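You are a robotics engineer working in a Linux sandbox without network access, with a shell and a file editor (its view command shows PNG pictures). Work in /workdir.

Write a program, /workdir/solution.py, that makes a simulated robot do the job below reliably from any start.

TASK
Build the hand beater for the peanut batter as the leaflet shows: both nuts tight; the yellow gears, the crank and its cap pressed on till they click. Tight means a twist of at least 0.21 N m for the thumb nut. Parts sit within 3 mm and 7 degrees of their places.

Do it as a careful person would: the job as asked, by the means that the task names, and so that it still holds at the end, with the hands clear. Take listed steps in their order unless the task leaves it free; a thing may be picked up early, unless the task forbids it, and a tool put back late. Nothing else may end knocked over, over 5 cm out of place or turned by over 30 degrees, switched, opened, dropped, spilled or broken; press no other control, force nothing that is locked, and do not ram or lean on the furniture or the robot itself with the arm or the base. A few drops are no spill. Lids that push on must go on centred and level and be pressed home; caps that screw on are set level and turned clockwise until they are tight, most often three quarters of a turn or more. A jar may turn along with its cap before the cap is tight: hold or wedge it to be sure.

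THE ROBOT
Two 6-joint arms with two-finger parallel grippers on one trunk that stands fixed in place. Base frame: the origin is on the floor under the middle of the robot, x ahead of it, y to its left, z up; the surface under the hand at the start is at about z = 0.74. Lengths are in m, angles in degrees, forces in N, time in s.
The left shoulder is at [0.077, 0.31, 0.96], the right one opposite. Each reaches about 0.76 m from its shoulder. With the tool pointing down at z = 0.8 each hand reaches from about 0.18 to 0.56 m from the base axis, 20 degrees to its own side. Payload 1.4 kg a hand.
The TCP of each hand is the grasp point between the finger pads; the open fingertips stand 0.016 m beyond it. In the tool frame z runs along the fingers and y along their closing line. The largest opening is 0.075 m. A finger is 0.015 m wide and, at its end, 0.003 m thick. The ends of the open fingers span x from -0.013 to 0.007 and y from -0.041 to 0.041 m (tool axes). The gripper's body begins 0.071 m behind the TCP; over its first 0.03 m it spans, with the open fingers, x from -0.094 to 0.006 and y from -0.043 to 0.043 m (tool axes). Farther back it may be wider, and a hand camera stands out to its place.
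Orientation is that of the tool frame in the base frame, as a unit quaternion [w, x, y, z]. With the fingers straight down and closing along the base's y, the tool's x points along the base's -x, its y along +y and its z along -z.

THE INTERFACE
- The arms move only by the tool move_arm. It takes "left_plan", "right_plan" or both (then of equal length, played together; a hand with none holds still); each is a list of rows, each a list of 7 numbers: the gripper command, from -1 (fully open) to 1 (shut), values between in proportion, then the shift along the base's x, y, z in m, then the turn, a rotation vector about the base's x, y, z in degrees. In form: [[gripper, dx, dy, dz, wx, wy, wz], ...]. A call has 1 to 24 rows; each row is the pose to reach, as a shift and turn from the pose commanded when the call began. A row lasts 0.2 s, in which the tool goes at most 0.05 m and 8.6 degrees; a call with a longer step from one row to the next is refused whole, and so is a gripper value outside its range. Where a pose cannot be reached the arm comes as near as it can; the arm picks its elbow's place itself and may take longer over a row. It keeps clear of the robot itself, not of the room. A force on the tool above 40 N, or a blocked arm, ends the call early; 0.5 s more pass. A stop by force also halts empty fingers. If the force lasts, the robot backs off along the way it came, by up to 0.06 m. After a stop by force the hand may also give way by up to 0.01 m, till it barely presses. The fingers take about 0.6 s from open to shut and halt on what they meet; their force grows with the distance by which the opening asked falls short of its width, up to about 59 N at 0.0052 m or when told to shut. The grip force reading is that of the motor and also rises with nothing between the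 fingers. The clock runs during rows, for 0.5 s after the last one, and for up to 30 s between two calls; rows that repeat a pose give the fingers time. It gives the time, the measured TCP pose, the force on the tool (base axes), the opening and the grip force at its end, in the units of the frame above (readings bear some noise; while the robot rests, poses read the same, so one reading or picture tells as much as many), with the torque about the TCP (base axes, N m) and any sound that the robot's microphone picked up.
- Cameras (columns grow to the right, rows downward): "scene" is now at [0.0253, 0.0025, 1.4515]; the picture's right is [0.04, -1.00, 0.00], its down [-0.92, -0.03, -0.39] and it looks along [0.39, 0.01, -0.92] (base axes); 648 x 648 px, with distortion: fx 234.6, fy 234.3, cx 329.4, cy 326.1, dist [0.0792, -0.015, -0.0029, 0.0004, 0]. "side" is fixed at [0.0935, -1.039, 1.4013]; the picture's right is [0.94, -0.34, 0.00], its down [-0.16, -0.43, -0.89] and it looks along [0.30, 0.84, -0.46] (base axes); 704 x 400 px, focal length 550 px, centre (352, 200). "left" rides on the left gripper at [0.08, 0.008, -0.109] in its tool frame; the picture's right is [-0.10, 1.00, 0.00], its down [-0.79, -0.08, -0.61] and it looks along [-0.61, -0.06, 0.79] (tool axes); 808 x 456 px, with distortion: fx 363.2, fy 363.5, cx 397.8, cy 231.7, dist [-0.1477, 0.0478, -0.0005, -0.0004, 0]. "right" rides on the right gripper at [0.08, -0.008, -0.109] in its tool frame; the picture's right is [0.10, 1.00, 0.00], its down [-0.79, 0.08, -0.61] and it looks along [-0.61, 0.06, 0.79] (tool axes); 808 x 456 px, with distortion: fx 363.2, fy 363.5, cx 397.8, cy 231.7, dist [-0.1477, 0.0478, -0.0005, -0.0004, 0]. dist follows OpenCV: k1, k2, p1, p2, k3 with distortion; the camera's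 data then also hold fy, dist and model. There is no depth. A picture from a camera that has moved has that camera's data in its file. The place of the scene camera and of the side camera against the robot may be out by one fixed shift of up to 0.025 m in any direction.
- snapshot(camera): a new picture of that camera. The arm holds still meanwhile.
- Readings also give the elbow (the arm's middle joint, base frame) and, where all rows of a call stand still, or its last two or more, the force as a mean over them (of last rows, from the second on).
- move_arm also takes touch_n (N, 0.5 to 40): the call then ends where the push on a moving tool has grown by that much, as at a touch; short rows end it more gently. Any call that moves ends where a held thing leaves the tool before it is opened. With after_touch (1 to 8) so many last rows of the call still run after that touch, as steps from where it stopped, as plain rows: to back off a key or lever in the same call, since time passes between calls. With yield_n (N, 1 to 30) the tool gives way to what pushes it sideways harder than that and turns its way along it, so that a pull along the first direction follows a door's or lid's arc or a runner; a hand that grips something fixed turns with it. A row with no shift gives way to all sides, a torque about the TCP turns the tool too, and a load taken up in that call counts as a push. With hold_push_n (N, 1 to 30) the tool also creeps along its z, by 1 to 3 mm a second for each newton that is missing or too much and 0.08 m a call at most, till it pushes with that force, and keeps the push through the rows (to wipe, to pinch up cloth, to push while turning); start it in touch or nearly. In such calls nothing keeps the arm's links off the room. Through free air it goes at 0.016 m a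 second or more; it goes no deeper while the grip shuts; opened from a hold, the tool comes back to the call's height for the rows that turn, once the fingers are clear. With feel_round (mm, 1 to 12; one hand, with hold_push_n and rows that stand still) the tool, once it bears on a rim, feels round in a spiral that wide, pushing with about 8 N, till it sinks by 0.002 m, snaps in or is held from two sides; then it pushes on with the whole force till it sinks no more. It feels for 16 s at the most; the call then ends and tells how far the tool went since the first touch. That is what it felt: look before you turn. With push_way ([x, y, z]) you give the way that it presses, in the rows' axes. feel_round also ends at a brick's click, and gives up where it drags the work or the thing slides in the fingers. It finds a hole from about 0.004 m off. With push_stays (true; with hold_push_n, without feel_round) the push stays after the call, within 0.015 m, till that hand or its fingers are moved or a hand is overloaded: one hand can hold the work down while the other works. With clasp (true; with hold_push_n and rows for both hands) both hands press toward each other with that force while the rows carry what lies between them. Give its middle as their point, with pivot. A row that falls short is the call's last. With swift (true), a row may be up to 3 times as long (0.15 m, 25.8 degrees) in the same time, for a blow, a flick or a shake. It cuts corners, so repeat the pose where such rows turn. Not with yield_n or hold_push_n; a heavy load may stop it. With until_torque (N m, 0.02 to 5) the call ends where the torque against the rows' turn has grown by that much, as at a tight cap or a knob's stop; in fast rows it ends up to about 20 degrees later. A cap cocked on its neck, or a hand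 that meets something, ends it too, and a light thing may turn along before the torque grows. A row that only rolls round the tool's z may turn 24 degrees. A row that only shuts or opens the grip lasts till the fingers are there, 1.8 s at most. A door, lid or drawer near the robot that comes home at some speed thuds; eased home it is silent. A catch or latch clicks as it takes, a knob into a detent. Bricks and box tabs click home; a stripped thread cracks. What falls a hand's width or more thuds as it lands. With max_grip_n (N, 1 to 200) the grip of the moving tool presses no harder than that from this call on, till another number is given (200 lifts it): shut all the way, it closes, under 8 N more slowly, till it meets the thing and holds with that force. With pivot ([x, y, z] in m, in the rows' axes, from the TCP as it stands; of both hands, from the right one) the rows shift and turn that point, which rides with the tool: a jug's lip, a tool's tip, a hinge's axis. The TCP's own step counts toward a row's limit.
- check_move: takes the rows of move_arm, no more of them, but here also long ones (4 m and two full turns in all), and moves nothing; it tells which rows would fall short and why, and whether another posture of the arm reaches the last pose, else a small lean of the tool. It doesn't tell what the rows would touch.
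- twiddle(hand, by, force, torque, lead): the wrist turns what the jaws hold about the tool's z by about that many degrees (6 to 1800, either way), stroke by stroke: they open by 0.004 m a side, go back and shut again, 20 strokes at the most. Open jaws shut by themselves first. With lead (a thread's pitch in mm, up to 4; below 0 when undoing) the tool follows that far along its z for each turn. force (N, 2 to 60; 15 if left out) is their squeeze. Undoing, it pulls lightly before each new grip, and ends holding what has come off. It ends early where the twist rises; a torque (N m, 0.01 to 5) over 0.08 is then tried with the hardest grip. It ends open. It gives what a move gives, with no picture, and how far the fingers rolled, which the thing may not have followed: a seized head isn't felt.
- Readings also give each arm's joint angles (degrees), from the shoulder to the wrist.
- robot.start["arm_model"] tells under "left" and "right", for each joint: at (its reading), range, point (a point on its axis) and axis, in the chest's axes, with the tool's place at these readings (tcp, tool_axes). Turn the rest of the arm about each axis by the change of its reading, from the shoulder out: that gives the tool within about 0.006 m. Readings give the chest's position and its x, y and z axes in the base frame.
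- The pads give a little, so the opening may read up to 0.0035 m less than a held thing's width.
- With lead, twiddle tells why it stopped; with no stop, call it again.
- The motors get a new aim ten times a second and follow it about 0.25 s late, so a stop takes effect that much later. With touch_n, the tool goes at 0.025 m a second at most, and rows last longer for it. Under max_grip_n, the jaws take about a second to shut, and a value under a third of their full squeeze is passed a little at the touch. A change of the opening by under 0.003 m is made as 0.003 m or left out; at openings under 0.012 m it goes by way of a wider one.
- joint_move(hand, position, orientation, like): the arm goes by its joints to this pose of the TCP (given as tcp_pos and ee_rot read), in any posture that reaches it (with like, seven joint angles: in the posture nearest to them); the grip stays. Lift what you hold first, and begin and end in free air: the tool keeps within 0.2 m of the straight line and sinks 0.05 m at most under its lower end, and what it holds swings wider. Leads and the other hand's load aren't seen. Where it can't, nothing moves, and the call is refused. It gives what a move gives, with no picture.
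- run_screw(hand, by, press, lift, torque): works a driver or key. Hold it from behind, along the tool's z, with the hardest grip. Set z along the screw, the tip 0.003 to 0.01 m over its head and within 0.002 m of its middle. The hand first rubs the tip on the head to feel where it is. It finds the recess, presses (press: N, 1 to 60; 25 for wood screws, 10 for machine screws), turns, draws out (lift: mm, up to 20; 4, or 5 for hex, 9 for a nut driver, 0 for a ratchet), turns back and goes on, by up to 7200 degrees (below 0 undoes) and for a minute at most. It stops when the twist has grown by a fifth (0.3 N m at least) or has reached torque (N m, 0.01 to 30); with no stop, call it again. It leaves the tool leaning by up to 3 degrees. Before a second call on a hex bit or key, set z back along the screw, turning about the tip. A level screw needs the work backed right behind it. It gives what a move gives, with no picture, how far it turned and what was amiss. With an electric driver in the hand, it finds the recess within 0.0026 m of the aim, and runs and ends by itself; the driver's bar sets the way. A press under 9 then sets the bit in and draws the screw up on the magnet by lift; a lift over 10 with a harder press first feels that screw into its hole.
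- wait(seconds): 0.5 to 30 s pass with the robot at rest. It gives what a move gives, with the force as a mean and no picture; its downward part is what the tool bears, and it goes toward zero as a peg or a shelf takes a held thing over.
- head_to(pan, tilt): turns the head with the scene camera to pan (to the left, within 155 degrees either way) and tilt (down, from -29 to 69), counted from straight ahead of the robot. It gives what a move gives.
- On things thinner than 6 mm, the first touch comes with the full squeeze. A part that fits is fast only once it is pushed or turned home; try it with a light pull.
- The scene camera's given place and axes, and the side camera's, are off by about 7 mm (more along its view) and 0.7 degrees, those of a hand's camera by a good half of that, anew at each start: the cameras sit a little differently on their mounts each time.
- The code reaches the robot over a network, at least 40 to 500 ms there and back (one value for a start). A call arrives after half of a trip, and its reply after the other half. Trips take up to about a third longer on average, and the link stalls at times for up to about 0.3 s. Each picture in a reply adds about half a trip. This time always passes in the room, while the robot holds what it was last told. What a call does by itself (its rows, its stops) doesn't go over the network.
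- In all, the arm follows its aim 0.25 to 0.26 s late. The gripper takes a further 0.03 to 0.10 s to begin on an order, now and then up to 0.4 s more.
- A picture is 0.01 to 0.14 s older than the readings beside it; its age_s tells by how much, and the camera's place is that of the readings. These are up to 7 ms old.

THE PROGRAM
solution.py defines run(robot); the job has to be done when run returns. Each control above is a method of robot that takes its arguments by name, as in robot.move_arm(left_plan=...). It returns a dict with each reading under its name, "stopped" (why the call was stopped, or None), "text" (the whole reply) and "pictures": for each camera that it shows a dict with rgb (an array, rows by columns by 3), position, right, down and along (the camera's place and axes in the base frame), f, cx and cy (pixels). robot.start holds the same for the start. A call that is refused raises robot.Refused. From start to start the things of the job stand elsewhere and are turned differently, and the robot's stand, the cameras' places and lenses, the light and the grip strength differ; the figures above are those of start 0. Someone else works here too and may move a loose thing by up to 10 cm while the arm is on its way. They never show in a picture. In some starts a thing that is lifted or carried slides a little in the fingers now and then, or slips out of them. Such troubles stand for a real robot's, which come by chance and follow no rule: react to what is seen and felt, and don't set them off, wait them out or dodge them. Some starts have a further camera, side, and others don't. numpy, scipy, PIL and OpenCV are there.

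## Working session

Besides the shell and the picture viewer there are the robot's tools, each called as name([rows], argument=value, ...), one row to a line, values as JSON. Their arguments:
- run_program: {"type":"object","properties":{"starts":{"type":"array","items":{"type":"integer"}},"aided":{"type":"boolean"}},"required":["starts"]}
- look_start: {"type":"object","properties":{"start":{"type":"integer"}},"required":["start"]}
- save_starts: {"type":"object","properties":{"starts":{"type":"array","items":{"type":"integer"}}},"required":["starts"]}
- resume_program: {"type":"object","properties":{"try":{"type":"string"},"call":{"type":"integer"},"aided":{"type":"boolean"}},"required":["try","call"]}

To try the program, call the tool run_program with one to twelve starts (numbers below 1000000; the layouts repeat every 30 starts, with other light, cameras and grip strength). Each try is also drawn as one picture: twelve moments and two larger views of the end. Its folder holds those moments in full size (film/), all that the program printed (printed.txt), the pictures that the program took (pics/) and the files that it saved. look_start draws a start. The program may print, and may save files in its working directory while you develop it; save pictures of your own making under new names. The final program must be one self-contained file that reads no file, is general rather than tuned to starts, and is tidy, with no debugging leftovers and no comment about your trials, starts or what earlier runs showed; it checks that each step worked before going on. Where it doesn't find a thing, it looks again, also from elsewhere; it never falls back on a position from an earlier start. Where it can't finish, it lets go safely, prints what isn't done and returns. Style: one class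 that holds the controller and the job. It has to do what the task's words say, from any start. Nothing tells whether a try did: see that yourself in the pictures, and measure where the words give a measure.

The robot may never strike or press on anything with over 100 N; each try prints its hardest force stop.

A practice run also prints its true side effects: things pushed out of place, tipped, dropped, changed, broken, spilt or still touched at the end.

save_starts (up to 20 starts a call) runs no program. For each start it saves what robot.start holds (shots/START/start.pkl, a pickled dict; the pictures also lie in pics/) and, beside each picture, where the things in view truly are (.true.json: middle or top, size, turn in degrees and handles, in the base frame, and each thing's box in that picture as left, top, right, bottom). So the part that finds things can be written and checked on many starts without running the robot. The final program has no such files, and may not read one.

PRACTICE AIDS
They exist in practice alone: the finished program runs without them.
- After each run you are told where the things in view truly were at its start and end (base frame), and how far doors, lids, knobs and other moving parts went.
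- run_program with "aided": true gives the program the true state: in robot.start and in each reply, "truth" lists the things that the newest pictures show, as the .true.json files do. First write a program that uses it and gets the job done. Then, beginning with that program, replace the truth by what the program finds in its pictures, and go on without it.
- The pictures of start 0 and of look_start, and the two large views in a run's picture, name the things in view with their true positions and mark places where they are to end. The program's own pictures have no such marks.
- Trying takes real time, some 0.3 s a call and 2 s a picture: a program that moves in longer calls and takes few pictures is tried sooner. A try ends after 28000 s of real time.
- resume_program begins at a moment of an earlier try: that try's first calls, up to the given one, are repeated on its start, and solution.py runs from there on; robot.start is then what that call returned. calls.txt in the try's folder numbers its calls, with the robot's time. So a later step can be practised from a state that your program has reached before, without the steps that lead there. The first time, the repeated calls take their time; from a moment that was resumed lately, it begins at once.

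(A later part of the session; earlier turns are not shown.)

```bash
cd /workdir; cat src/j_job.py
```

```text
    # ------------------------------------------------------------ taking and carrying

    def nearer_hand(self, place):
        return self.left if place[1, 3] > 0.02 else self.right

    def pick(self, hand, thing, grip, width):
        """Takes a part up. grip gives the hand's pose for the part's, and width what the pads close on."""
        def goal(up=0.0):
            return shifted(grip(self.place(thing)), UP * up)

        thing.width = width
        self.open_to(hand, width + 18 * MM)
        self.travel(hand, goal(45 * MM))
        self.confirm(hand, thing)
        self.move(hand, goal(16 * MM), pace=0.3)
        self.confirm(hand, thing)
        self.settle(hand, goal(), 1.5, 1.5)
        self.confirm(hand, thing, 0.15)
        if norm(gap(goal(), self.place(hand))[:3]) > 2.5 * MM:
            self.settle(hand, goal(), 1.5, 1.5)
        thing.berth = self.place(thing)
        if thing.home is None:
            thing.home = thing.berth
        miss = gap(inv(goal()) @ self.place(hand), np.eye(4)) * [1, 0, 1, 0, 1, 0]
        held = inv(goal() @ nudged(np.eye(4), miss)) @ self.place(thing)
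        self.set_grip(hand, 0)
        self.check_hold(hand, thing)
        self.anchor(thing, hand, self.place(hand) @ held, spread(1.5, 2))
        place = self.place(thing) if toppled(self.place(thing)) else upright(self.place(thing))
        self.move(hand, *[self.carrying(thing, shifted(place, UP * up))
                          for up in (7 * MM, thing.spec.lift + 10 * MM)], pace=0.25)
        self.check_hold(hand, thing)
        self.look(hand, thing)
        self.report(thing, "held")  # DEV

    def holds(self, hand, thing):
        return hand.grip == 1 and max(thing.width - 4.5 * MM, MM) < hand.opening < thing.width + 4 * MM

    def check_hold(self, hand, thing):
        if not self.holds(hand, thing):
            raise RuntimeError(f"the {thing.kind} is not in the fingers")

    def watch(self, hand, target, work):
        """Sets a hand's camera to see the target from the side, clear of the other arm at its work."""
        worker, works = self.other(hand), [shifted(work, UP * up) for up in (-0.04, 0, 0.04)]
        gripper = [body for place in works for body in self.gripper_at(worker, place, 0.04)]
        bones = np.vstack([skeleton(worker.arm, place) for place in works])
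        square = heading_of(work) - hand.side * np.pi / 2
        choices = product(-hand.side * np.radians(np.arange(0, 76, 15)), np.arange(0.27, 0.46, 0.02))
        for heading, distance in sorted(choices, key=lambda pair: pair[1] + 0.15 * (pair[0] - square) ** 2):
            goal = self.viewpoint(hand, target, heading, 27 * DEG, distance)
            if (cdist(bones, skeleton(hand.arm, goal)).min() > 0.14 and self.reading_at(hand, goal)[1] > 0.11
                    and clearance(self.gripper_at(hand, goal, 0.075), gripper, 0.06) > 0.05):
                print("   watch", round(heading / DEG), round(distance, 2))  # DEV
                hand.grip = -1.0
                return self.travel(hand, goal)
        return self.park(hand)

    def target(self, thing):
        return self.place(thing.base) @ thing.seat

    def carrying(self, thing, place):
        """The pose of the hand that brings the thing in it to this place."""
        return place @ inv(self.place(thing)) @ self.place(thing.parent)

    def over(self, thing, up):
        return self.carrying(thing, shifted(self.target(thing), UP * up))

    def off_seat(self, thing):
        return gap(self.place(thing), self.target(thing))

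    def sight(self, hand, thing):
        """Sees with both hands' cameras how a carried thing sits in the fingers."""
        self.check_hold(hand, thing)
        self.loosen(thing, spread([1, 0.2, 1], [0.5, 2, 0.5]))
        self.look(hand, thing)
        self.look(self.other(hand), thing)
        self.report(thing)  # DEV

    def bring(self, hand, thing, base, seat):
        """Carries a thing to just above where it meets its seat on the base."""
        spec, thing.base, thing.seat = thing.spec, base, seat
        clear = max(spec.entry + 14 * MM, spec.lift)
        self.travel(hand, self.over(thing, max(clear, TABLE + 0.16 - self.target(thing)[2, 3])))
        for up in (clear - 5 * MM, spec.entry + 5 * MM):
            self.sight(hand, thing)
            self.settle(hand, self.over(thing, up))

    # ------------------------------------------------------------ fitting parts together

    def stir(self, hand, thing, up, radius, swing=0.0):
        """Rubs the thing round on what it rests on, and rocks it about the vertical."""
        aims = []
        for phase in np.radians(np.arange(0, 721, 45)):
            size = radius * min(1, phase / np.pi, 2 * (4 - phase / np.pi))
            step = [size * np.cos(phase), size * np.sin(phase), up, 0, 0, swing * np.sin(phase / 2)]
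            aims.append(self.aim_for(hand, self.carrying(thing, nudged(self.target(thing), step)), 2.5 * DOWN))
        self.glide(hand, aims, 0.5)
        self.report(thing, "stirred")  # DEV

    def enter(self, hand, thing):
        """Feels a part's hole onto its pin. Tells whether it sank."""
        touch = thing.spec.entry - 2 * MM
        self.glide(hand, [self.aim_for(hand, self.over(thing, touch), force * DOWN) for force in (0, 2.5)], 0.08)
        self.report(thing, "entry")  # DEV
        for radius in (2.5 * MM, 4.5 * MM):
            if self.off_seat(thing)[2] > touch - 2 * MM:
                self.stir(hand, thing, touch, radius)
        return self.off_seat(thing)[2] < touch - 2 * MM

    def set_down(self, hand, thing):
        """Lowers a part onto its seat, rocking it where it catches. Tells whether it got there."""
        for rocked in (False, True):
            if rocked:
                self.stir(hand, thing, self.off_seat(thing)[2] - 2 * MM, 2.5 * MM, 10 * DEG * (thing.spec.period < 1))
            self.glide(hand, [self.aim_for(hand, self.over(thing, -3 * MM)),
                              self.aim_for(hand, self.over(thing, -MM), 1.5 * DOWN)], 0.12)
            self.report(thing, "down")  # DEV
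            if self.off_seat(thing)[2] < np.clip(thing.spec.entry / 3.5, 3.5 * MM, 6.5 * MM):
                return True
        return False

    def lower(self, hand, thing):
        spec = thing.spec
        for _ in range(4):
            if (not spec.snug or self.enter(hand, thing)) and self.set_down(hand, thing):
                return
            self.bear(hand, self.over(thing, spec.entry + 10 * MM), 0)
            self.sight(hand, thing)
            self.settle(hand, self.over(thing, spec.entry + 5 * MM))
        raise RuntimeError(f"the {thing.kind} does not go on")

    def centre(self, hand, thing):
        """Holds a loosely fitting part just above its seat, in the middle of its play."""
        for _ in range(4):
            self.settle(hand, self.over(thing, MM), 0.6, 1.3)
            self.sight(hand, thing)
            if norm(self.off_seat(thing)[:2]) < 0.8 * MM and self.off_seat(thing)[2] < 3 * MM:
                return

    def press(self, hand, thing):
        """Presses a held part, ever harder, until it clicks."""
        for force in (9, 14, 19, 24, 28, 32):
            self.check_hold(hand, thing)
            self.bear(hand, self.over(thing, 0), force, 0.3)
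            self.report(thing, force)  # DEV
            if thing.fast:
                break
        self.bear(hand, self.over(thing, 0), 2.5, 0.25)
        if not thing.fast:
            raise RuntimeError(f"the {thing.kind} does not click")

    def release(self, hand, thing, way=UP):
        place, rest = self.place(thing), self.place(hand)
        self.open_to(hand, thing.width + 10 * MM)
        steps = [UP * up * MM for up in (-2, 0, 1, 2)] + [way * 40 * MM]
        self.glide(hand, [self.aim_for(hand, shifted(rest, step)) for step in steps], 0.3)
        self.anchor(thing, thing.base, place, spread(1.5, [1, 1, 4]))

    def sits(self, part, grace=0.0):
        off = self.off_seat(part)
        return norm(off[:2]) < part.spec.play + grace and abs(off[2]) < 3 * MM + grace and norm(off[3:5]) < 6 * DEG

    def inspect(self, thing):
        """Sees with both hands' cameras whether a part sits right, and whether others have jumped from
        their seats. What is out of place counts as loose again."""
        parts = [thing] + [part for part in self.family(self.stand) if part is not thing and self.lies_free(part)]
        views, shares = [], []
        for hand in self.hands:
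            views.append(self.look(hand, *parts))
            shares.append([part.seen for part in parts])
        for part, worst, best in zip(parts, np.fmin(*shares), np.fmax(*shares)):
            if worst < 0.3 or best < 0.4 or not self.sits(part):
                best = self.relocate(views, part, self.near_seat(part))
            self.report(part, f"free {best:.2f}") if part is thing or best < 0.4 or not self.sits(part) else 0  # DEV
            if part is thing and best < 0.22:
                self.forget(part)
            elif not self.sits(part, MM * (part is not thing)):
                self.anchor(part, None, self.place(part), spread(1, 2))
        astray = [part.kind for part in parts if part.parent is None]
        if astray:
            raise RuntimeError("out of place: " + ", ".join(astray))

    def mount(self, name, seat):
        thing = self.find(name)
        if name in FALLEN and thing.lost and self.place(thing)[2, 3] < TABLE + 60 * MM:
            self.examine(thing)
        if name in FALLEN and toppled(self.place(thing)):
            return self.turn_over(thing)
        spec, hand = thing.spec, self.nearer_hand(self.place(thing) if thing.home is None else thing.home)
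        slant, taking, setting = self.plan(hand, thing, self.place(self.stand) @ seat)
        if norm(gap(self.place(thing), self.place(self.stand))[:2]) < 0.12:
            self.park(self.other(hand))

        def grip(place):
            return grip_pose(spec, place, hand.side, snapped(taking, yaw_of(place), spec.flats), *slant)

        self.pick(hand, thing, grip, spec.width)
        place = shifted(self.place(self.stand) @ seat, UP * spec.entry)
        self.watch(self.other(hand), place[:3, 3], grip_pose(spec, place, hand.side, setting, *slant))
        yaw = yaw_of(self.place(thing)) + setting - heading_of(self.place(hand)) - yaw_of(self.place(self.stand))
        self.bring(hand, thing, self.stand, seat @ level((0, 0, 0), snapped(yaw, 0, spec.period)))
        self.lower(hand, thing)
        if spec.clicks and not thing.fast:
            self.press(hand, thing)
        if not spec.snug:
            self.centre(hand, thing)
        self.release(hand, thing)
        self.inspect(thing)

    def mounted(self, name, seat=np.eye(4)):
        """The part of this kind that sits at this place along the stand, if any."""
        return next((thing for thing in self.family(self.stand)
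                     if thing.kind == name and abs(thing.seat[0, 3] - seat[0, 3]) < MM), None)

    def lies_free(self, part):
        """Whether a mounted part can still jump out of its seat."""
        if part.kind == "whisk":
            return not self.mounted("yellow gear", part.seat)
        return part.kind == "bowl" or part.kind == "yellow gear" and not self.mounted("bridge")

    def shove(self):
        """Pushes the bowl, where the deck already covers it, back to the middle with shut fingers."""
        bowl = self.find("bowl")
        place, seat = upright(self.place(bowl)), self.target(bowl)
        way = gap(place, seat)[:3] * [1, 1, 0] / norm(gap(place, seat)[:2])
        rim, _, height = bowl.pieces[0].corners.max(0)

        def beside(hand, heading, lean, place, room):
            goal = tool_pose(place[:3, 3] + way * 0.08 + UP * (height - 4 * MM), heading, lean) @ pose(-PAD)
            tips = np.vstack([apply(inv(place) @ there, pieces[0].spots)
                              for pieces, there in self.gripper_at(hand, goal, 0)[1:]])
            return shifted(goal, way * (rim + room - norm(tips[tips[:, 2] < height, :2], axis=1).min()))

        def stroke(hand, heading, lean):
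            ends = beside(hand, heading, lean, place, 10 * MM), beside(hand, heading, lean, seat, -0.7 * MM)
            rating = sum(self.ease(hand, end, 0, 0, self.obstacles(bowl)) - (heading - bearing(hand, end)) ** 2 / 9
                         for end in ends)
            return rating - lean / 2, hand, *ends

        rating, hand, begin, end = max((stroke(hand, -hand.side * heading, lean) for hand, heading, lean
                                        in product(self.hands, HEADINGS, LEANS)), key=lambda entry: entry[0])
        print("   shove", hand.name, heading_of(end) / DEG, 180 - tilt_of(end) / DEG, rating, way)  # DEV
        if rating < 0:
            raise RuntimeError("there is no room to push the bowl")
        self.watch(self.other(hand), seat[:3, 3] + UP * height, end)
        self.open_to(hand, 0)
        self.travel(hand, shifted(begin, UP * 30 * MM))
        self.look(self.other(hand), bowl)
        self.look(hand, bowl)
        self.move(hand, begin, shifted(end, way * 2 * MM), pace=0.15)
        self.look(hand)
        self.settle(hand, end, 1)
        self.move(hand, shifted(end, way * 10 * MM), shifted(end, way * 10 * MM + UP * 40 * MM), pace=0.3)
        self.anchor(bowl, self.stand, seat, spread([6, 6, 2], 3))
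        self.inspect(bowl)

    def screw(self, nut):
        """Turns a nut down its post, stroke by stroke, until it withstands a firm twist."""
        hand = self.nearer_hand(self.target(nut))
        self.park(self.other(hand))

        def grip(heading, up=0.0):
            return grip_pose(nut.spec, shifted(self.target(nut), UP * (up - 5 * MM)), hand.side, heading, 30 * DEG)

        def turn(headings, pace, **options):
            reply = self.glide(hand, [self.aim_for(hand, grip(heading)) for heading in headings], pace, **options)
            print(f"  >{self.robot.n} turn", reply[hand.name + "_ft_torque"][2], round(gap(hand.local, hand.aim)[5] / DEG, 1), reply["stopped"])  # DEV
            return reply["stopped"], reply[hand.name + "_ft_torque"][2]

        sweep = [heading for heading in bearing(hand, self.target(nut)) + np.radians(np.arange(67.5, -68, -22.5))
                 if self.reading_at(hand, grip(heading, 8 * MM))[1] > 4.5 * DEG]
        if len(sweep) < 3:
            raise RuntimeError("the nut is out of reach")
        sweep = sweep[:len(sweep) - 1 + len(sweep) % 2]
        print("   sweep", hand.name, np.degrees(sweep).round())  # DEV
        self.open_to(hand, 40 * MM)
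        self.travel(hand, grip(sweep[len(sweep) // 2], 35 * MM))
        self.confirm(hand, nut)
        self.settle(hand, grip(sweep[len(sweep) // 2]), 2)
        stalled = False
        for stroke in range(60):
            self.move(hand, grip(sweep[0]), pace=2)
            if stalled or stroke % 5 == 0:
                self.loosen(nut, spread([0.2, 0.2, 2.5], [0.3, 0.3, 10]))
                self.look(hand, self.stand, nut)
                self.report(nut, f"nut {nut.seen:.2f}")  # DEV
            self.set_grip(hand, 0)
            self.check_hold(hand, nut)
            tries = np.radians([4, 6, 8, 11, 15, 20, 27, 35, 45])
            if stalled and any(turn([sweep[0] - angle], 0.5)[1] > 1.2 * TIGHT for angle in tries):
                nut.fast = self.off_seat(nut)[2] < 1.5 * MM - THREAD
                break
            stopped, twist = turn(sweep[1 + stalled:], 1.5, until_torque=TIGHT)
            stalled = bool(stopped) or twist > 0.7 * TIGHT
            self.set_grip(hand, 40 * MM)
        self.set_grip(hand, 40 * MM)
        self.move(hand, shifted(self.place(hand), UP * 30 * MM), pace=0.3)
        if not nut.fast:
            raise RuntimeError("the nut does not come tight on the bridge")

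    # ------------------------------------------------------------ putting down and standing up

    def berth(self, hand, thing, hold):
        """Where to put down a part that is held so: on its foot if the arm can turn it that far, else lying
        crosswise to the arm, from where it can be stood up next. None if there is no such place."""
        spec, fall, obstacles = thing.spec, FALLEN.get(thing.kind), self.obstacles(thing)
        axis = rot(UP * snapped(heading_of(hold) + np.pi / 2, 0, min(spec.period, np.pi)))[:, 0]
        tilts = np.outer([fall.tips / 2, fall.tips, *fall.lies], [1, -1]).flat if fall else []
        spots = [apply(self.place(tray), (x, y, TRAY_FLOOR)) for tray in self.trays()
                 for x, y in product(np.linspace(-0.1, 0.1, 6), np.linspace(-0.12, 0.12, 7))]
        spots = sorted(spots, key=lambda spot: norm(spot[:2] - hand.arm.points[0, :2] - [0.36, 0]))[:24]

        def rating(place, racked):
            if abs(wrap(heading_of(place @ hold) - bearing(hand, place))) > 120 * DEG:
                return -9.0
            ease = self.ease(hand, place @ hold, spec.lift, thing.width + 10 * MM, obstacles)
            lifted = [(thing.pieces, shifted(place, UP * 6 * MM))]
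            if ease < 0.2 or not racked and clearance(lifted, obstacles, 6 * MM) < 5 * MM:
                return -9.0
            return ease - 2 * abs((place[:3, 2] @ rot(UP * bearing(hand, place)))[0] + 0.25) * toppled(place)

        for tilt in sorted({0.0, *tilts}, key=abs):
            lying, racked = tipped(thing.pieces, axis * tilt), thing.kind == "whisk" and not tilt
            places = [thing.home] if racked else [shifted(lying, spot) for spot in spots]
            gripper = self.gripper_at(hand, places[0] @ hold, thing.width)
            if tilt_of(lying @ hold) < 114 * DEG or clearance(gripper, [TABLE_TOP]) < TRAY_FLOOR - 2 * MM:
                continue
            for place in places:
                turned = [nudged(place, np.eye(6)[5] * yaw) for yaw in CIRCLE]
                ratings = [rating(place, racked) for place in turned]
                if max(ratings) > -0.5:
                    return turned[np.argmax(ratings)]
        return None

    def put_down(self, hand, thing):
        place = self.berth(hand, thing, inv(self.place(thing)) @ self.place(hand))
        print("   berth", place is not None and (place[:3, 3], round(tilt_of(place) / DEG), round(heading_of(self.carrying(thing, place)) / DEG)))  # DEV
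        self.bring(hand, thing, None, thing.berth if place is None else place)
        self.set_down(hand, thing)
        self.release(hand, thing, -self.place(hand)[:3, 2] * [1.2, 1.2, 0.25])

    def examine(self, thing):
        """Looks from close by at how a part has come to lie."""
        place = self.place(thing)
        hand = self.nearer_hand(place)
        goals = [self.viewpoint(hand, place[:3, 3], bearing(hand, place), 48 * DEG, far) for far in (0.22, 0.28, 0.36)]
        self.park(self.other(hand))
        self.travel(hand, max(goals, key=lambda goal: clearance(self.gripper_at(hand, goal, 0.075), self.obstacles())))
        self.relocate([self.look(hand), self.look(self.other(hand))], thing, self.every_way(thing), 100)

    def turn_over(self, thing):
        """Takes up a fallen part with the grip in which it can best be stood up again."""
        fall, place, obstacles = FALLEN[thing.kind], self.place(thing), self.obstacles()
        hand, thing.width, plans = self.nearer_hand(place), fall.width, []
        headings = {round(snapped(heading, np.pi / 2, thing.spec.flats), 3) for heading in CIRCLE}

        def rating(hold):
            goal = place @ hold
            if tilt_of(goal) < 120 * DEG or abs(goal[2, 1]) > 0.4:
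                return -9.0
            return self.ease(hand, goal, 30 * MM, fall.width + 16 * MM, obstacles) - 2 * abs(goal[2, 1])

        for lean in sorted(np.radians(np.arange(-180, 180, 5)), key=lambda lean: abs(lean - 10 * DEG)):
            hold = max((tool_pose(point, heading, lean) @ pose(-PAD)
                        for point, heading in product(fall.holds, headings)), key=rating)
            berth = self.berth(hand, thing, hold) if len(plans) < 6 and rating(hold) > -1 else None
            if berth is not None:
                plans.append((rating(hold) - tilt_of(berth) - 0.2 * toppled(berth), hold, berth))
                print("   grasp", round(lean / DEG), round(heading_of(place @ hold) / DEG), round(180 - tilt_of(place @ hold) / DEG), round(rating(hold), 2), round(tilt_of(berth) / DEG))  # DEV
        if not plans:
            self.forget(thing)
            raise LookupError(f"the fallen {thing.kind} lies out of reach")
        _, hold, berth = max(plans, key=lambda entry: entry[0])
        self.patience -= 1
        self.park(self.other(hand))
        self.pick(hand, thing, lambda place: shifted(place @ hold, UP * 2 * MM), fall.width)
        thing.berth = berth

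    # ------------------------------------------------------------ the job

    def chores(self):
        """What is left to do, in the leaflet's order."""
        chores = []
        for name, spec in PARTS.items():
            for seat in spec.seats:
                thing = self.mounted(name, seat)
                if thing is None and name == "bowl" and self.mounted("deck"):
                    chores.append(("centre the bowl", self.shove))
                elif thing is None:
                    chores.append((f"fit a {name}", partial(self.mount, name, seat)))
                elif name == "nut" and not thing.fast:
                    chores.append(("tighten a nut", partial(self.screw, thing)))
        return chores

    def free_hands(self):
        """Puts down what a hand still holds, and lets go. It is then looked for anew."""
        for hand in self.hands:
            for thing in self.family(hand)[1:]:
                if self.holds(hand, thing):
                    self.move(hand, shifted(self.place(hand), UP * 25 * MM), pace=0.25)
                    self.put_down(hand, thing)
                self.forget(thing)
                self.survey()
            if hand.grip == 1:
                self.set_grip(hand, hand.opening + 16 * MM)

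    def attempt(self, *steps):
        """Takes steps until one fails. Tells whether all worked."""
        try:
            for step in steps:
                step()
            self.checkpoint(str(len(self.chores()))) if len(steps) > 1 else 0  # DEV
        except (RuntimeError, ValueError, LookupError, self.robot.Refused) as trouble:
            print("Setback:", trouble)
            print(traceback.format_exc()[-600:]) if type(trouble) not in (RuntimeError, LookupError) else 0  # DEV
            self.checkpoint("setback")  # DEV
            self.patience -= 6 if isinstance(trouble, LookupError) else 1
            return False
        return True

    def build(self):
        for hand in self.hands:
            self.accept(self.fit(self.view_from(hand, self.robot.start["pictures"].get(hand.name)), hand.fingers))
        self.work()  # DEV
    def work(self):  # DEV
        while self.chores() and self.patience > 0:
            self.attempt(self.free_hands, self.chores()[0][1])
        for _ in range(3):
            if self.attempt(self.free_hands):
                break
        for hand in self.hands:
            self.attempt(partial(self.park, hand))
        left = [words for words, _ in self.chores()]
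        print("Not done: " + ", ".join(left) if left else "The beater is built.")
```

```bash
cd /workdir; cat src/a_math.py src/b_solids.py src/c_vision.py
```

```text
from functools import cache, partial
from itertools import cycle, product
from types import SimpleNamespace as Rec

import cv2
import numpy as np
from scipy.linalg import block_diag
from scipy.spatial import ConvexHull
from scipy.spatial.distance import cdist
from scipy.spatial.transform import Rotation

MM, DEG = 1e-3, np.pi / 180
UP = np.array([0.0, 0.0, 1.0])
RED, YELLOW, BLUE, BLACK, GRIPPER, WOOD, WHITE, TEAL, METAL, VAGUE, ANY = range(11)
norm = np.linalg.norm
inv = np.linalg.inv


# ---------------------------------------------------------------- poses (4 x 4 matrices)

def rot(vector):
    return cv2.Rodrigues(np.array(vector, float))[0]


def rotvec(matrix):
    return Rotation.from_matrix(matrix[:3, :3]).as_rotvec()


def pose(place=(0, 0, 0), turn=None):
    matrix = np.eye(4)
    matrix[:3, 3] = place
    if turn is not None:
        matrix[:3, :3] = turn
    return matrix


def level(place, yaw=0.0):
    return pose(place, rot(UP * yaw))


def yaw_of(matrix):
    return np.arctan2(matrix[1, 0] - matrix[0, 1], matrix[0, 0] + matrix[1, 1])


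def tilt_of(matrix):
    return np.arccos(np.clip(matrix[2, 2], -1, 1))


def toppled(matrix):
    return tilt_of(matrix) > 55 * DEG


def upright(matrix):
    return level(matrix[:3, 3], yaw_of(matrix))


def wrap(angle, period=2 * np.pi):
    return (angle + period / 2) % period - period / 2


def snapped(angle, phase, period):
    """The angle nearest to this one among phase plus any number of periods."""
    return angle + wrap(phase - angle, period) if period else angle


def apply(matrix, points):
    return np.asarray(points) @ matrix[:3, :3].T + matrix[:3, 3]


def shifted(matrix, shift):
    return pose(matrix[:3, 3] + shift, matrix[:3, :3])


def nudged(matrix, step):
    """The pose shifted by step[:3] and turned about its own origin by step[3:]."""
    return pose(matrix[:3, 3] + step[:3], rot(step[3:]) @ matrix[:3, :3])


def gap(goal, matrix):
    """The step that nudges a pose to the goal."""
    return np.r_[goal[:3, 3] - matrix[:3, 3], rotvec(goal[:3, :3] @ matrix[:3, :3].T)]


def between(poses, shift, turn):
    """The way from the first pose through the others, in steps no longer than these."""
    path = []
    for last, goal in zip(poses, poses[1:]):
        step = gap(goal, last)
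        count = int(max(norm(step[:3]) / shift, norm(step[3:]) / turn)) + 1
        path += [nudged(last, step * (k + 1) / count) for k in range(count)]
    return path


def tool_pose(place, heading, lean, roll=0.0):
    """Fingers down, then leant so that they point forward along the heading."""
    return pose(place, rot(UP * heading) @ rot([roll, 0, 0]) @ rot([0, np.pi - lean, 0]))


def heading_of(tool):
    return np.arctan2(-tool[0, 1], tool[1, 1])


def lever(arm):
    """Carries a twist over to a point that lies this far from where it was given."""
    carry = np.eye(6)
    carry[:3, 3:] = np.cross(np.eye(3), arm).T
    return carry


def spread(millimetres, degrees):
    return np.r_[np.broadcast_to(millimetres, 3) * MM, np.broadcast_to(degrees, 3) * DEG]


# ---------------------------------------------------------------- convex solids (drawn in mm)

def lathe(profile, x=0.0, y=0.0, sides=32):
    angle = np.arange(sides) * 2 * np.pi / sides
    return np.vstack([np.c_[x + r * np.cos(angle), y + r * np.sin(angle), np.full(sides, z)]
                      for r, z in profile])


def rod(radius, low, high, x=0.0, y=0.0, sides=32):
    return lathe([(radius, low), (radius, high)], x, y, sides)


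def prism(corners, low, high):
    return np.array([(x, y, z) for z in (low, high) for x, y in corners], float)


def box(x0, x1, y0, y1, low, high):
    return prism([(x0, y0), (x1, y0), (x1, y1), (x0, y1)], low, high)


def slab(half_x, half_y, high, radius):
    """A box on the origin with all its edges rounded."""
    ball = lathe([(radius * np.cos(a), radius * np.sin(a)) for a in np.radians([0, 30, 60, 89])], sides=12)
    corner = ball[np.all(ball[:, :2] > -1e-6, 1)] + np.array([half_x, half_y, high / 2]) - radius
    return np.vstack([corner * sign for sign in box(-1, 1, -1, 1, -1, 1)]) + UP * high / 2


def around(points, count):
    return [points @ rot(UP * 2 * np.pi * k / count).T for k in range(count)]


def teeth(count, flank, low, high):
    return around(prism([(r, side * w) for r, w in flank for side in (-1, 1)], low, high), count)


def solid(paint, points, *holes):
    """The hull of the points less the holes, with its planes and points strewn along its edges."""
    points = np.asarray(points, float) * MM
    hull = ConvexHull(points)
    face = np.repeat(np.arange(len(hull.simplices)), 3)
    other = hull.neighbors.ravel()
    ends = np.stack([np.roll(hull.simplices, k, axis=1).ravel() for k in (1, 2)], 1)
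    bend = np.sum(hull.equations[face, :3] * hull.equations[other, :3], 1)
    real = np.flatnonzero((face < other) & (bend < 0.99999))
    centre = (points.min(0) + points.max(0)) / 2
    radius = norm(points - centre, axis=1).max()
    span = points[ends[:, 1]] - points[ends[:, 0]]
    counts = np.ceil(norm(span[real], axis=1) / np.clip(radius / 30, MM, 4 * MM)).astype(int)
    edge, count = np.repeat(real, counts), np.repeat(counts, counts)
    share = (np.arange(len(edge)) - np.repeat(np.cumsum(counts) - counts, counts) + 0.5) / count
    distinct = np.unique(np.round(hull.equations, 5) + 0.0, axis=0, return_index=True)[1]
    return Rec(paint=paint, corners=points, centre=centre, radius=radius, planes=hull.equations[distinct],
               ends=ends[edge], share=share,  # DEV
               spots=points[ends[edge, 0]] + share[:, None] * span[edge], runs=span[edge] / count[:, None],
               sides=np.stack([hull.equations[face[edge]], hull.equations[other[edge]]]),
               crease=bend[edge] < 0.55, lot=np.arange(len(edge)) * 0.618034 % 1,
               holes=[solid(paint, hole) for hole in holes])


def passage(piece, eye, rays):
    """Where rays enter and leave a hull, and through which of its planes."""
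    rate = rays @ piece.planes[:, :3].T
    rate[rate == 0] = 1e-12
    reach = -(piece.planes[:, :3] @ eye + piece.planes[:, 3]) / rate
    into, out = np.where(rate < 0, reach, -np.inf), np.where(rate > 0, reach, np.inf)
    first, last, rows = into.argmax(1), out.argmin(1), np.arange(len(rays))
    return into[rows, first], out[rows, last], first, last


def cast(placed, eye, rays):
    """What unit rays from the eye meet first among (solids, pose) pairs."""
    hit = Rec(depth=np.full(len(rays), 9.0), owner=np.full(len(rays), -1),
              paint=np.full(len(rays), ANY), normal=np.zeros((len(rays), 3)))
    for number, (pieces, matrix) in enumerate(placed):
        origin, ways = apply(inv(matrix), eye), rays @ matrix[:3, :3]
        for piece in pieces:
            toward = piece.centre - origin
            clear = toward @ toward - piece.radius ** 2
            near = np.flatnonzero(ways @ toward > (np.sqrt(clear) if clear > 0 else -9))
            if not len(near):
                continue
            enter, leave, plane, _ = passage(piece, origin, ways[near])
            met = (enter < leave) & (enter > 0) & (enter < hit.depth[near])
            near, enter, leave, normal = near[met], enter[met], leave[met], piece.planes[plane[met], :3]
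            for hole in piece.holes if len(near) else ():
                begin, end, _, plane = passage(hole, origin, ways[near])
                inside = (begin < enter + 1e-6) & (end > enter)
                enter[inside], normal[inside] = end[inside], -hole.planes[plane[inside], :3]
            met = (enter < leave - 1e-6) & (enter < hit.depth[near])
            near = near[met]
            hit.depth[near], hit.owner[near], hit.paint[near] = enter[met], number, piece.paint
            hit.normal[near] = normal[met] @ matrix[:3, :3].T
    return hit


def clearance(ones, others, most=0.03):
    """About the least distance between two lists of (solids, pose) pairs."""
    ones, others = ([(piece, matrix) for pieces, matrix in placed for piece in pieces]
                    for placed in (ones, others))
    a, b = (np.array([[*apply(matrix, piece.centre), piece.radius] for piece, matrix in placed])
            for placed in (ones, others))
    apart = norm(a[:, None, :3] - b[:, :3], axis=2) - a[:, None, 3] - b[:, 3]
    for i, j in sorted(np.argwhere(apart < most).tolist(), key=lambda pair: apart[tuple(pair)]):
        for (piece, matrix), (other, there) in ((ones[i], others[j]), (others[j], ones[i])):
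            if apart[i, j] < most:
                points = apply(inv(there) @ matrix, piece.spots)
                points = points[norm(points - other.centre, axis=1) < other.radius + most]
                most = (points @ other.planes[:, :3].T + other.planes[:, 3]).max(1).min(initial=most)
    return most


# ---------------------------------------------------------------- pictures

def project(view, camera, points):
    local = (points - camera[:3, 3]) @ camera[:3, :3]
    x, y = (local[..., k] / np.maximum(local[..., 2], 1e-3) for k in (0, 1))
    k1, k2, p1, p2, k3 = view.dist
    r2 = np.minimum(x * x + y * y, 3.0)
    gain = 1 + r2 * (k1 + r2 * (k2 + r2 * k3))
    bent = np.stack([x * gain + 2 * p1 * x * y + p2 * (r2 + 2 * x * x),
                     y * gain + 2 * p2 * x * y + p1 * (r2 + 2 * y * y)], -1)
    return np.where(local[..., 2:] > 0.02, bent * view.lens.diagonal()[:2] + view.lens[:2, 2], -1e3)


def rays_through(view, camera, pixels):
    flat = cv2.undistortPointsIter(np.array(pixels, float).reshape(-1, 1, 2), view.lens, view.dist,
                                   None, None, (cv2.TERM_CRITERIA_COUNT, 20, 0))[:, 0]
    rays = np.c_[flat, np.ones(len(flat))] @ camera[:3, :3].T
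    return rays / norm(rays, axis=1, keepdims=True)


def inside(view, pixels, margin):
    return np.all((pixels > margin) & (pixels < view.size - 1 - margin), -1)


def sample(image, pixels):
    return cv2.remap(image, pixels.astype(np.float32), None, cv2.INTER_LINEAR,
                     borderMode=cv2.BORDER_REPLICATE)


def ramp(value, zero, one):
    return np.clip((value - zero) / (one - zero), 0, 1)


def likeness(rgb):
    """For each paint, from 0 to 1, how well each colour suits it."""
    r, g, b = (rgb[..., k].astype(np.float32) + 6 for k in range(3))
    top = np.maximum(np.maximum(r, g), b)
    vivid = 1 - np.minimum(np.minimum(r, g), b) / top
    warm = ramp(g / r, 0.56, 0.66) * ramp(g / r, 1.02, 0.94)
    suits = {RED: ramp(g / r, 0.68, 0.54) * ramp(b / g, 0.5, 0.68),
             YELLOW: warm * ramp(b / g, 0.58, 0.44),
             BLUE: ramp(r / b, 0.72, 0.55) * ramp(g / b, 0.92, 0.8),
             BLACK: ramp(top, 135, 100) * ramp(vivid, 0.5, 0.3),
             WHITE: ramp(top, 90, 130) * ramp(vivid, 0.36, 0.24),
             WOOD: warm * ramp(b / g, 0.36, 0.5) * ramp(b / g, 0.95, 0.85) * ramp(top, 45, 75),
             TEAL: ramp(g / r, 1.02, 1.1) * ramp(g / b, 0.8, 0.9)}
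    suits[GRIPPER] = suits[BLACK]
    return np.stack([suits.get(paint, np.ones_like(r)) for paint in range(ANY + 1)])


def make_view(picture):
    rgb = np.asarray(picture["rgb"])
    lens = np.array([[picture["f"], 0, picture["cx"]],
                     [0, picture.get("fy", picture["f"]), picture["cy"]], [0, 0, 1]])
    lens[:2, 2] -= 0.5
    u, _, vt = np.linalg.svd(np.array([picture["right"], picture["down"], picture["along"]]).T)
    smooth = cv2.GaussianBlur(rgb.astype(np.float32), (0, 0), 0.6)
    return Rec(rgb=rgb, smooth=smooth, lens=lens, dist=np.array(picture.get("dist", np.zeros(5)), float),
               told=pose(picture["position"], u @ vt), size=np.array(rgb.shape[1::-1]))


def outline(view, camera, placed, wanted, beside=1.5):
    """Points on those edges of the wanted things that should show in the view."""
    eye, found = camera[:3, 3], []
    tags = []  # DEV
    for number in wanted:
        pieces, matrix = placed[number]
        origin = np.r_[apply(inv(matrix), eye), 1]
        for piece in pieces:
            if piece.paint == VAGUE:
                continue
            for part in [piece] + piece.holes:
                a, b = part.sides @ origin > 0
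                shows = (a != b) | (a & part.crease) if part is piece else part.crease
                found.append(np.c_[apply(matrix, part.spots[shows]), part.runs[shows] @ matrix[:3, :3].T,
                                   part.lot[shows], np.full(shows.sum(), number)])
                tags.append(getattr(part, "base", 0) + np.flatnonzero(shows))  # DEV
    found = np.vstack(found)
    pixel = project(view, camera, found[:, :3])
    along = project(view, camera, found[:, :3] + found[:, 3:6]) - pixel
    length = norm(along, axis=1)
    keep = inside(view, pixel, 4) & (found[:, 6] * 3 < length)
    point, owner, pixel, along = found[keep, :3], found[keep, 7].astype(int), pixel[keep], along[keep]
    across = along[:, ::-1] * [1, -1] / length[keep, None]
    slope = np.stack([np.sum((project(view, camera, point + 1e-5 * axis) - pixel) * across, 1) / 1e-5
                      for axis in np.eye(3)], 1)
    aside = beside * slope / np.sum(slope ** 2, 1, keepdims=True)
    rays = np.vstack([point - aside, point + aside, point]) - eye
    distance = norm(rays, axis=1)
    hit = cast(placed, eye, rays / distance[:, None])
    before, paint = (distance - hit.depth).reshape(3, -1), hit.paint.reshape(3, -1)[:2]
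    normal, foreign = hit.normal.reshape(3, -1, 3), hit.owner.reshape(3, -1) != owner
    marked = (paint[0] != paint[1]) | (np.sum(normal[0] * normal[1], 1) < 0.7) & (paint[0] != WOOD)
    marked &= ~np.all((paint == GRIPPER) | (paint == VAGUE), 0)
    shows = marked & (before[2] < 0.4 * MM) & ~np.any(foreign & (before > 6 * MM), 0)
    return Rec(point=point[shows], owner=owner[shows], pixel=pixel[shows], across=across[shows],
               tag=np.concatenate(tags)[keep][shows],  # DEV
               slope=slope[shows], aside=aside[shows], paint=paint[:, shows])


def find_edges(view, line, reach, count=4):
    """Adds to an outline the best picture edges across each point: their offsets and merits."""
    steps = np.arange(-reach - 3.0, reach + 4.0)
    along = line.across[:, None, ::-1] * [1, -1]
    pixels = line.pixel[:, None] + steps[:, None] * line.across[:, None]
    one, middle, two = (sample(view.smooth, pixels + side * along) for side in (-1, 0, 1))
    colour = (one + middle + two) / 3
    tones = np.array([[0.33, 0.34, 0.33], [0.6, -0.6, 0], [0.3, 0.3, -0.6]], np.float32).T
    change = norm((colour[:, 3:-1] - colour[:, 1:-3]) @ tones, axis=2)
    askew = norm((two - one)[:, 3:-3] @ tones, axis=2)
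    lower, peak, upper = change[:, :-2], change[:, 1:-1], change[:, 2:]
    suits, rows = likeness(colour), np.arange(len(colour))
    merit = peak ** 2 / (peak ** 2 + 3 * askew ** 2 + 30) * peak / (peak + 15) * (peak > lower) * (peak >= upper)
    for paint, own, far in ((line.paint[0], np.s_[:, 1:-5], np.s_[:, 5:-1]),
                            (line.paint[1], np.s_[:, 5:-1], np.s_[:, 1:-5])):
        suit = suits[paint, rows]
        ends = ((line.paint[0] != line.paint[1]) & (paint <= WOOD))[:, None]
        merit = merit * (0.25 + 0.75 * suit[own]) * (1 - 0.6 * ends * suit[far])
    best = rows[:, None], np.argsort(-merit, 1)[:, :count]
    fine = (upper - lower)[best] / np.maximum(2 * (2 * peak - lower - upper)[best], 1e-6)
    line.offset, line.merit = steps[3:-3][best[1]] + np.clip(fine, -0.5, 0.5), merit[best]
    return line


def match(line, moved, blur):
    """The offset that each outline point asks for, once moved so far, and the trust in it."""
    odds = line.merit * np.exp(-0.5 * ((line.offset - moved[:, None]) / np.reshape(blur, (-1, 1))) ** 2)
    total = odds.sum(1) * ((line.paint[0] != line.paint[1]) | (blur < 1.1))
    sharp = odds ** 2 + 1e-30
    return np.sum(sharp * line.offset, 1) / sharp.sum(1), total / (total + 0.15)


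def covered(view, camera, placed):
    """The mask of the pixels that show these solids."""
    pixels = np.mgrid[1:view.size[0]:3, 1:view.size[1]:3].T
    owner = cast(placed, camera[:3, 3], rays_through(view, camera, pixels)).owner.reshape(pixels.shape[:2])
    return cv2.resize(np.uint8(owner >= 0), view.size) > 0


def stencil(placed, there, margin):
    """Pairs of points to either side of a shape's edges as seen from the origin, and their paints."""
    zoom = 5 * norm(there[:3, 3]) / margin
    view = Rec(size=np.array([2000, 2000]), dist=np.zeros(5), lens=np.array([[zoom, 0, 1000], [0, zoom, 1000]]))
    gaze = pose(turn=rot([0, np.arctan2(there[0, 3], there[2, 3]), 0]))
    line = outline(view, gaze, [(pieces, there @ matrix) for pieces, matrix in placed], range(len(placed)), 5)
    chosen = np.flatnonzero((line.paint[0] != line.paint[1]) & (line.paint.min(0) < VAGUE))
    chosen = chosen[(np.arange(64) * 0.618034 % 1 * len(chosen)).astype(int)]
    return np.stack([line.point - line.aside, line.point + line.aside])[:, chosen], line.paint[:, chosen]


def search(view, camera, placed, height, period, known):
    """Level poses on the table where a shape suits the picture beside the known things, with scores."""
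    eye, found = camera[:3, 3], []
    size = max(norm(apply(matrix, piece.corners)[:, :2], axis=1).max()
               for pieces, matrix in placed for piece in pieces)
    step = max(size / 25, 2.5 * MM, 2 * (eye[2] - height) / view.lens[0, 0])
    suits, light = likeness(view.smooth), view.smooth.max(2) + 1
    suits[BLACK] *= ramp(light / cv2.blur(light, (71, 71)), 0.85, 0.65)
    ground = suits[[WOOD, TEAL]].max(0)
    suits[METAL] = (1 - suits[:BLACK].max(0)) * (1 - 0.6 * ground)
    suits[:VAGUE] *= ~covered(view, camera, known)
    suits[VAGUE:] = 0.6 + 0.4 * ground
    for ring in np.arange(0.05, 0.7, 0.1):
        farther, bearings = np.mgrid[-0.05:0.05:step, 0:2 * np.pi:step / (ring + 0.05)].reshape(2, -1)

        def spot(points, chosen):
            flat = (points[..., 0] + farther[chosen] + 1j * points[..., 1]) * np.exp(1j * bearings[chosen])
            return np.stack(np.broadcast_arrays(flat.real, flat.imag, points[..., 2]), -1) + eye

        foot = np.array([ring, 0, height - eye[2]])
        feet = spot(foot, np.s_[:])
        usable = np.flatnonzero(np.all((feet[:, :2] > WORK_AREA[0]) & (feet[:, :2] < WORK_AREA[1]), 1)
                                & inside(view, project(view, camera, feet), 4))
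        for turn in np.linspace(0, period, int(period * size / step / 2) + 1, endpoint=False)[:len(usable)]:
            points, paints = stencil(placed, level(foot, turn), step)
            left, total = usable, np.zeros(len(usable))
            for first, last, least in ((0, 6, 0.12), (6, 20, 0.2), (20, 64, 0.25)):
                pixels = project(view, camera, spot(points[:, None, first:last], left[:, None]))
                column, row = np.moveaxis(np.clip(pixels + 0.5, 0, view.size - 1).astype(int), -1, 0)
                paint = paints[:, None, first:last]
                fitting = suits[paint, row, column] * (1 - (paint <= BLACK) * suits[paint, row[::-1], column[::-1]])
                contrast = norm(np.subtract(*view.smooth[row, column]), axis=-1)
                total = total + np.sum(fitting.prod(0) * ramp(contrast, 10, 45), 1)
                left, total = left[total > least * last], total[total > least * last]
            found += [(total[k] / 64, feet[left[k]], turn + bearings[left[k]]) for k in np.argsort(-total)[:50]]
    best = []
    for score, foot, yaw in sorted(found, key=lambda entry: -entry[0]):
        if len(best) < 4 and all(norm(foot - other[:3, 3]) > max(size / 2, 15 * MM) for _, other in best):
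            best.append((score, level(foot, snapped(-np.pi / 2, yaw, period))))
    return best
```

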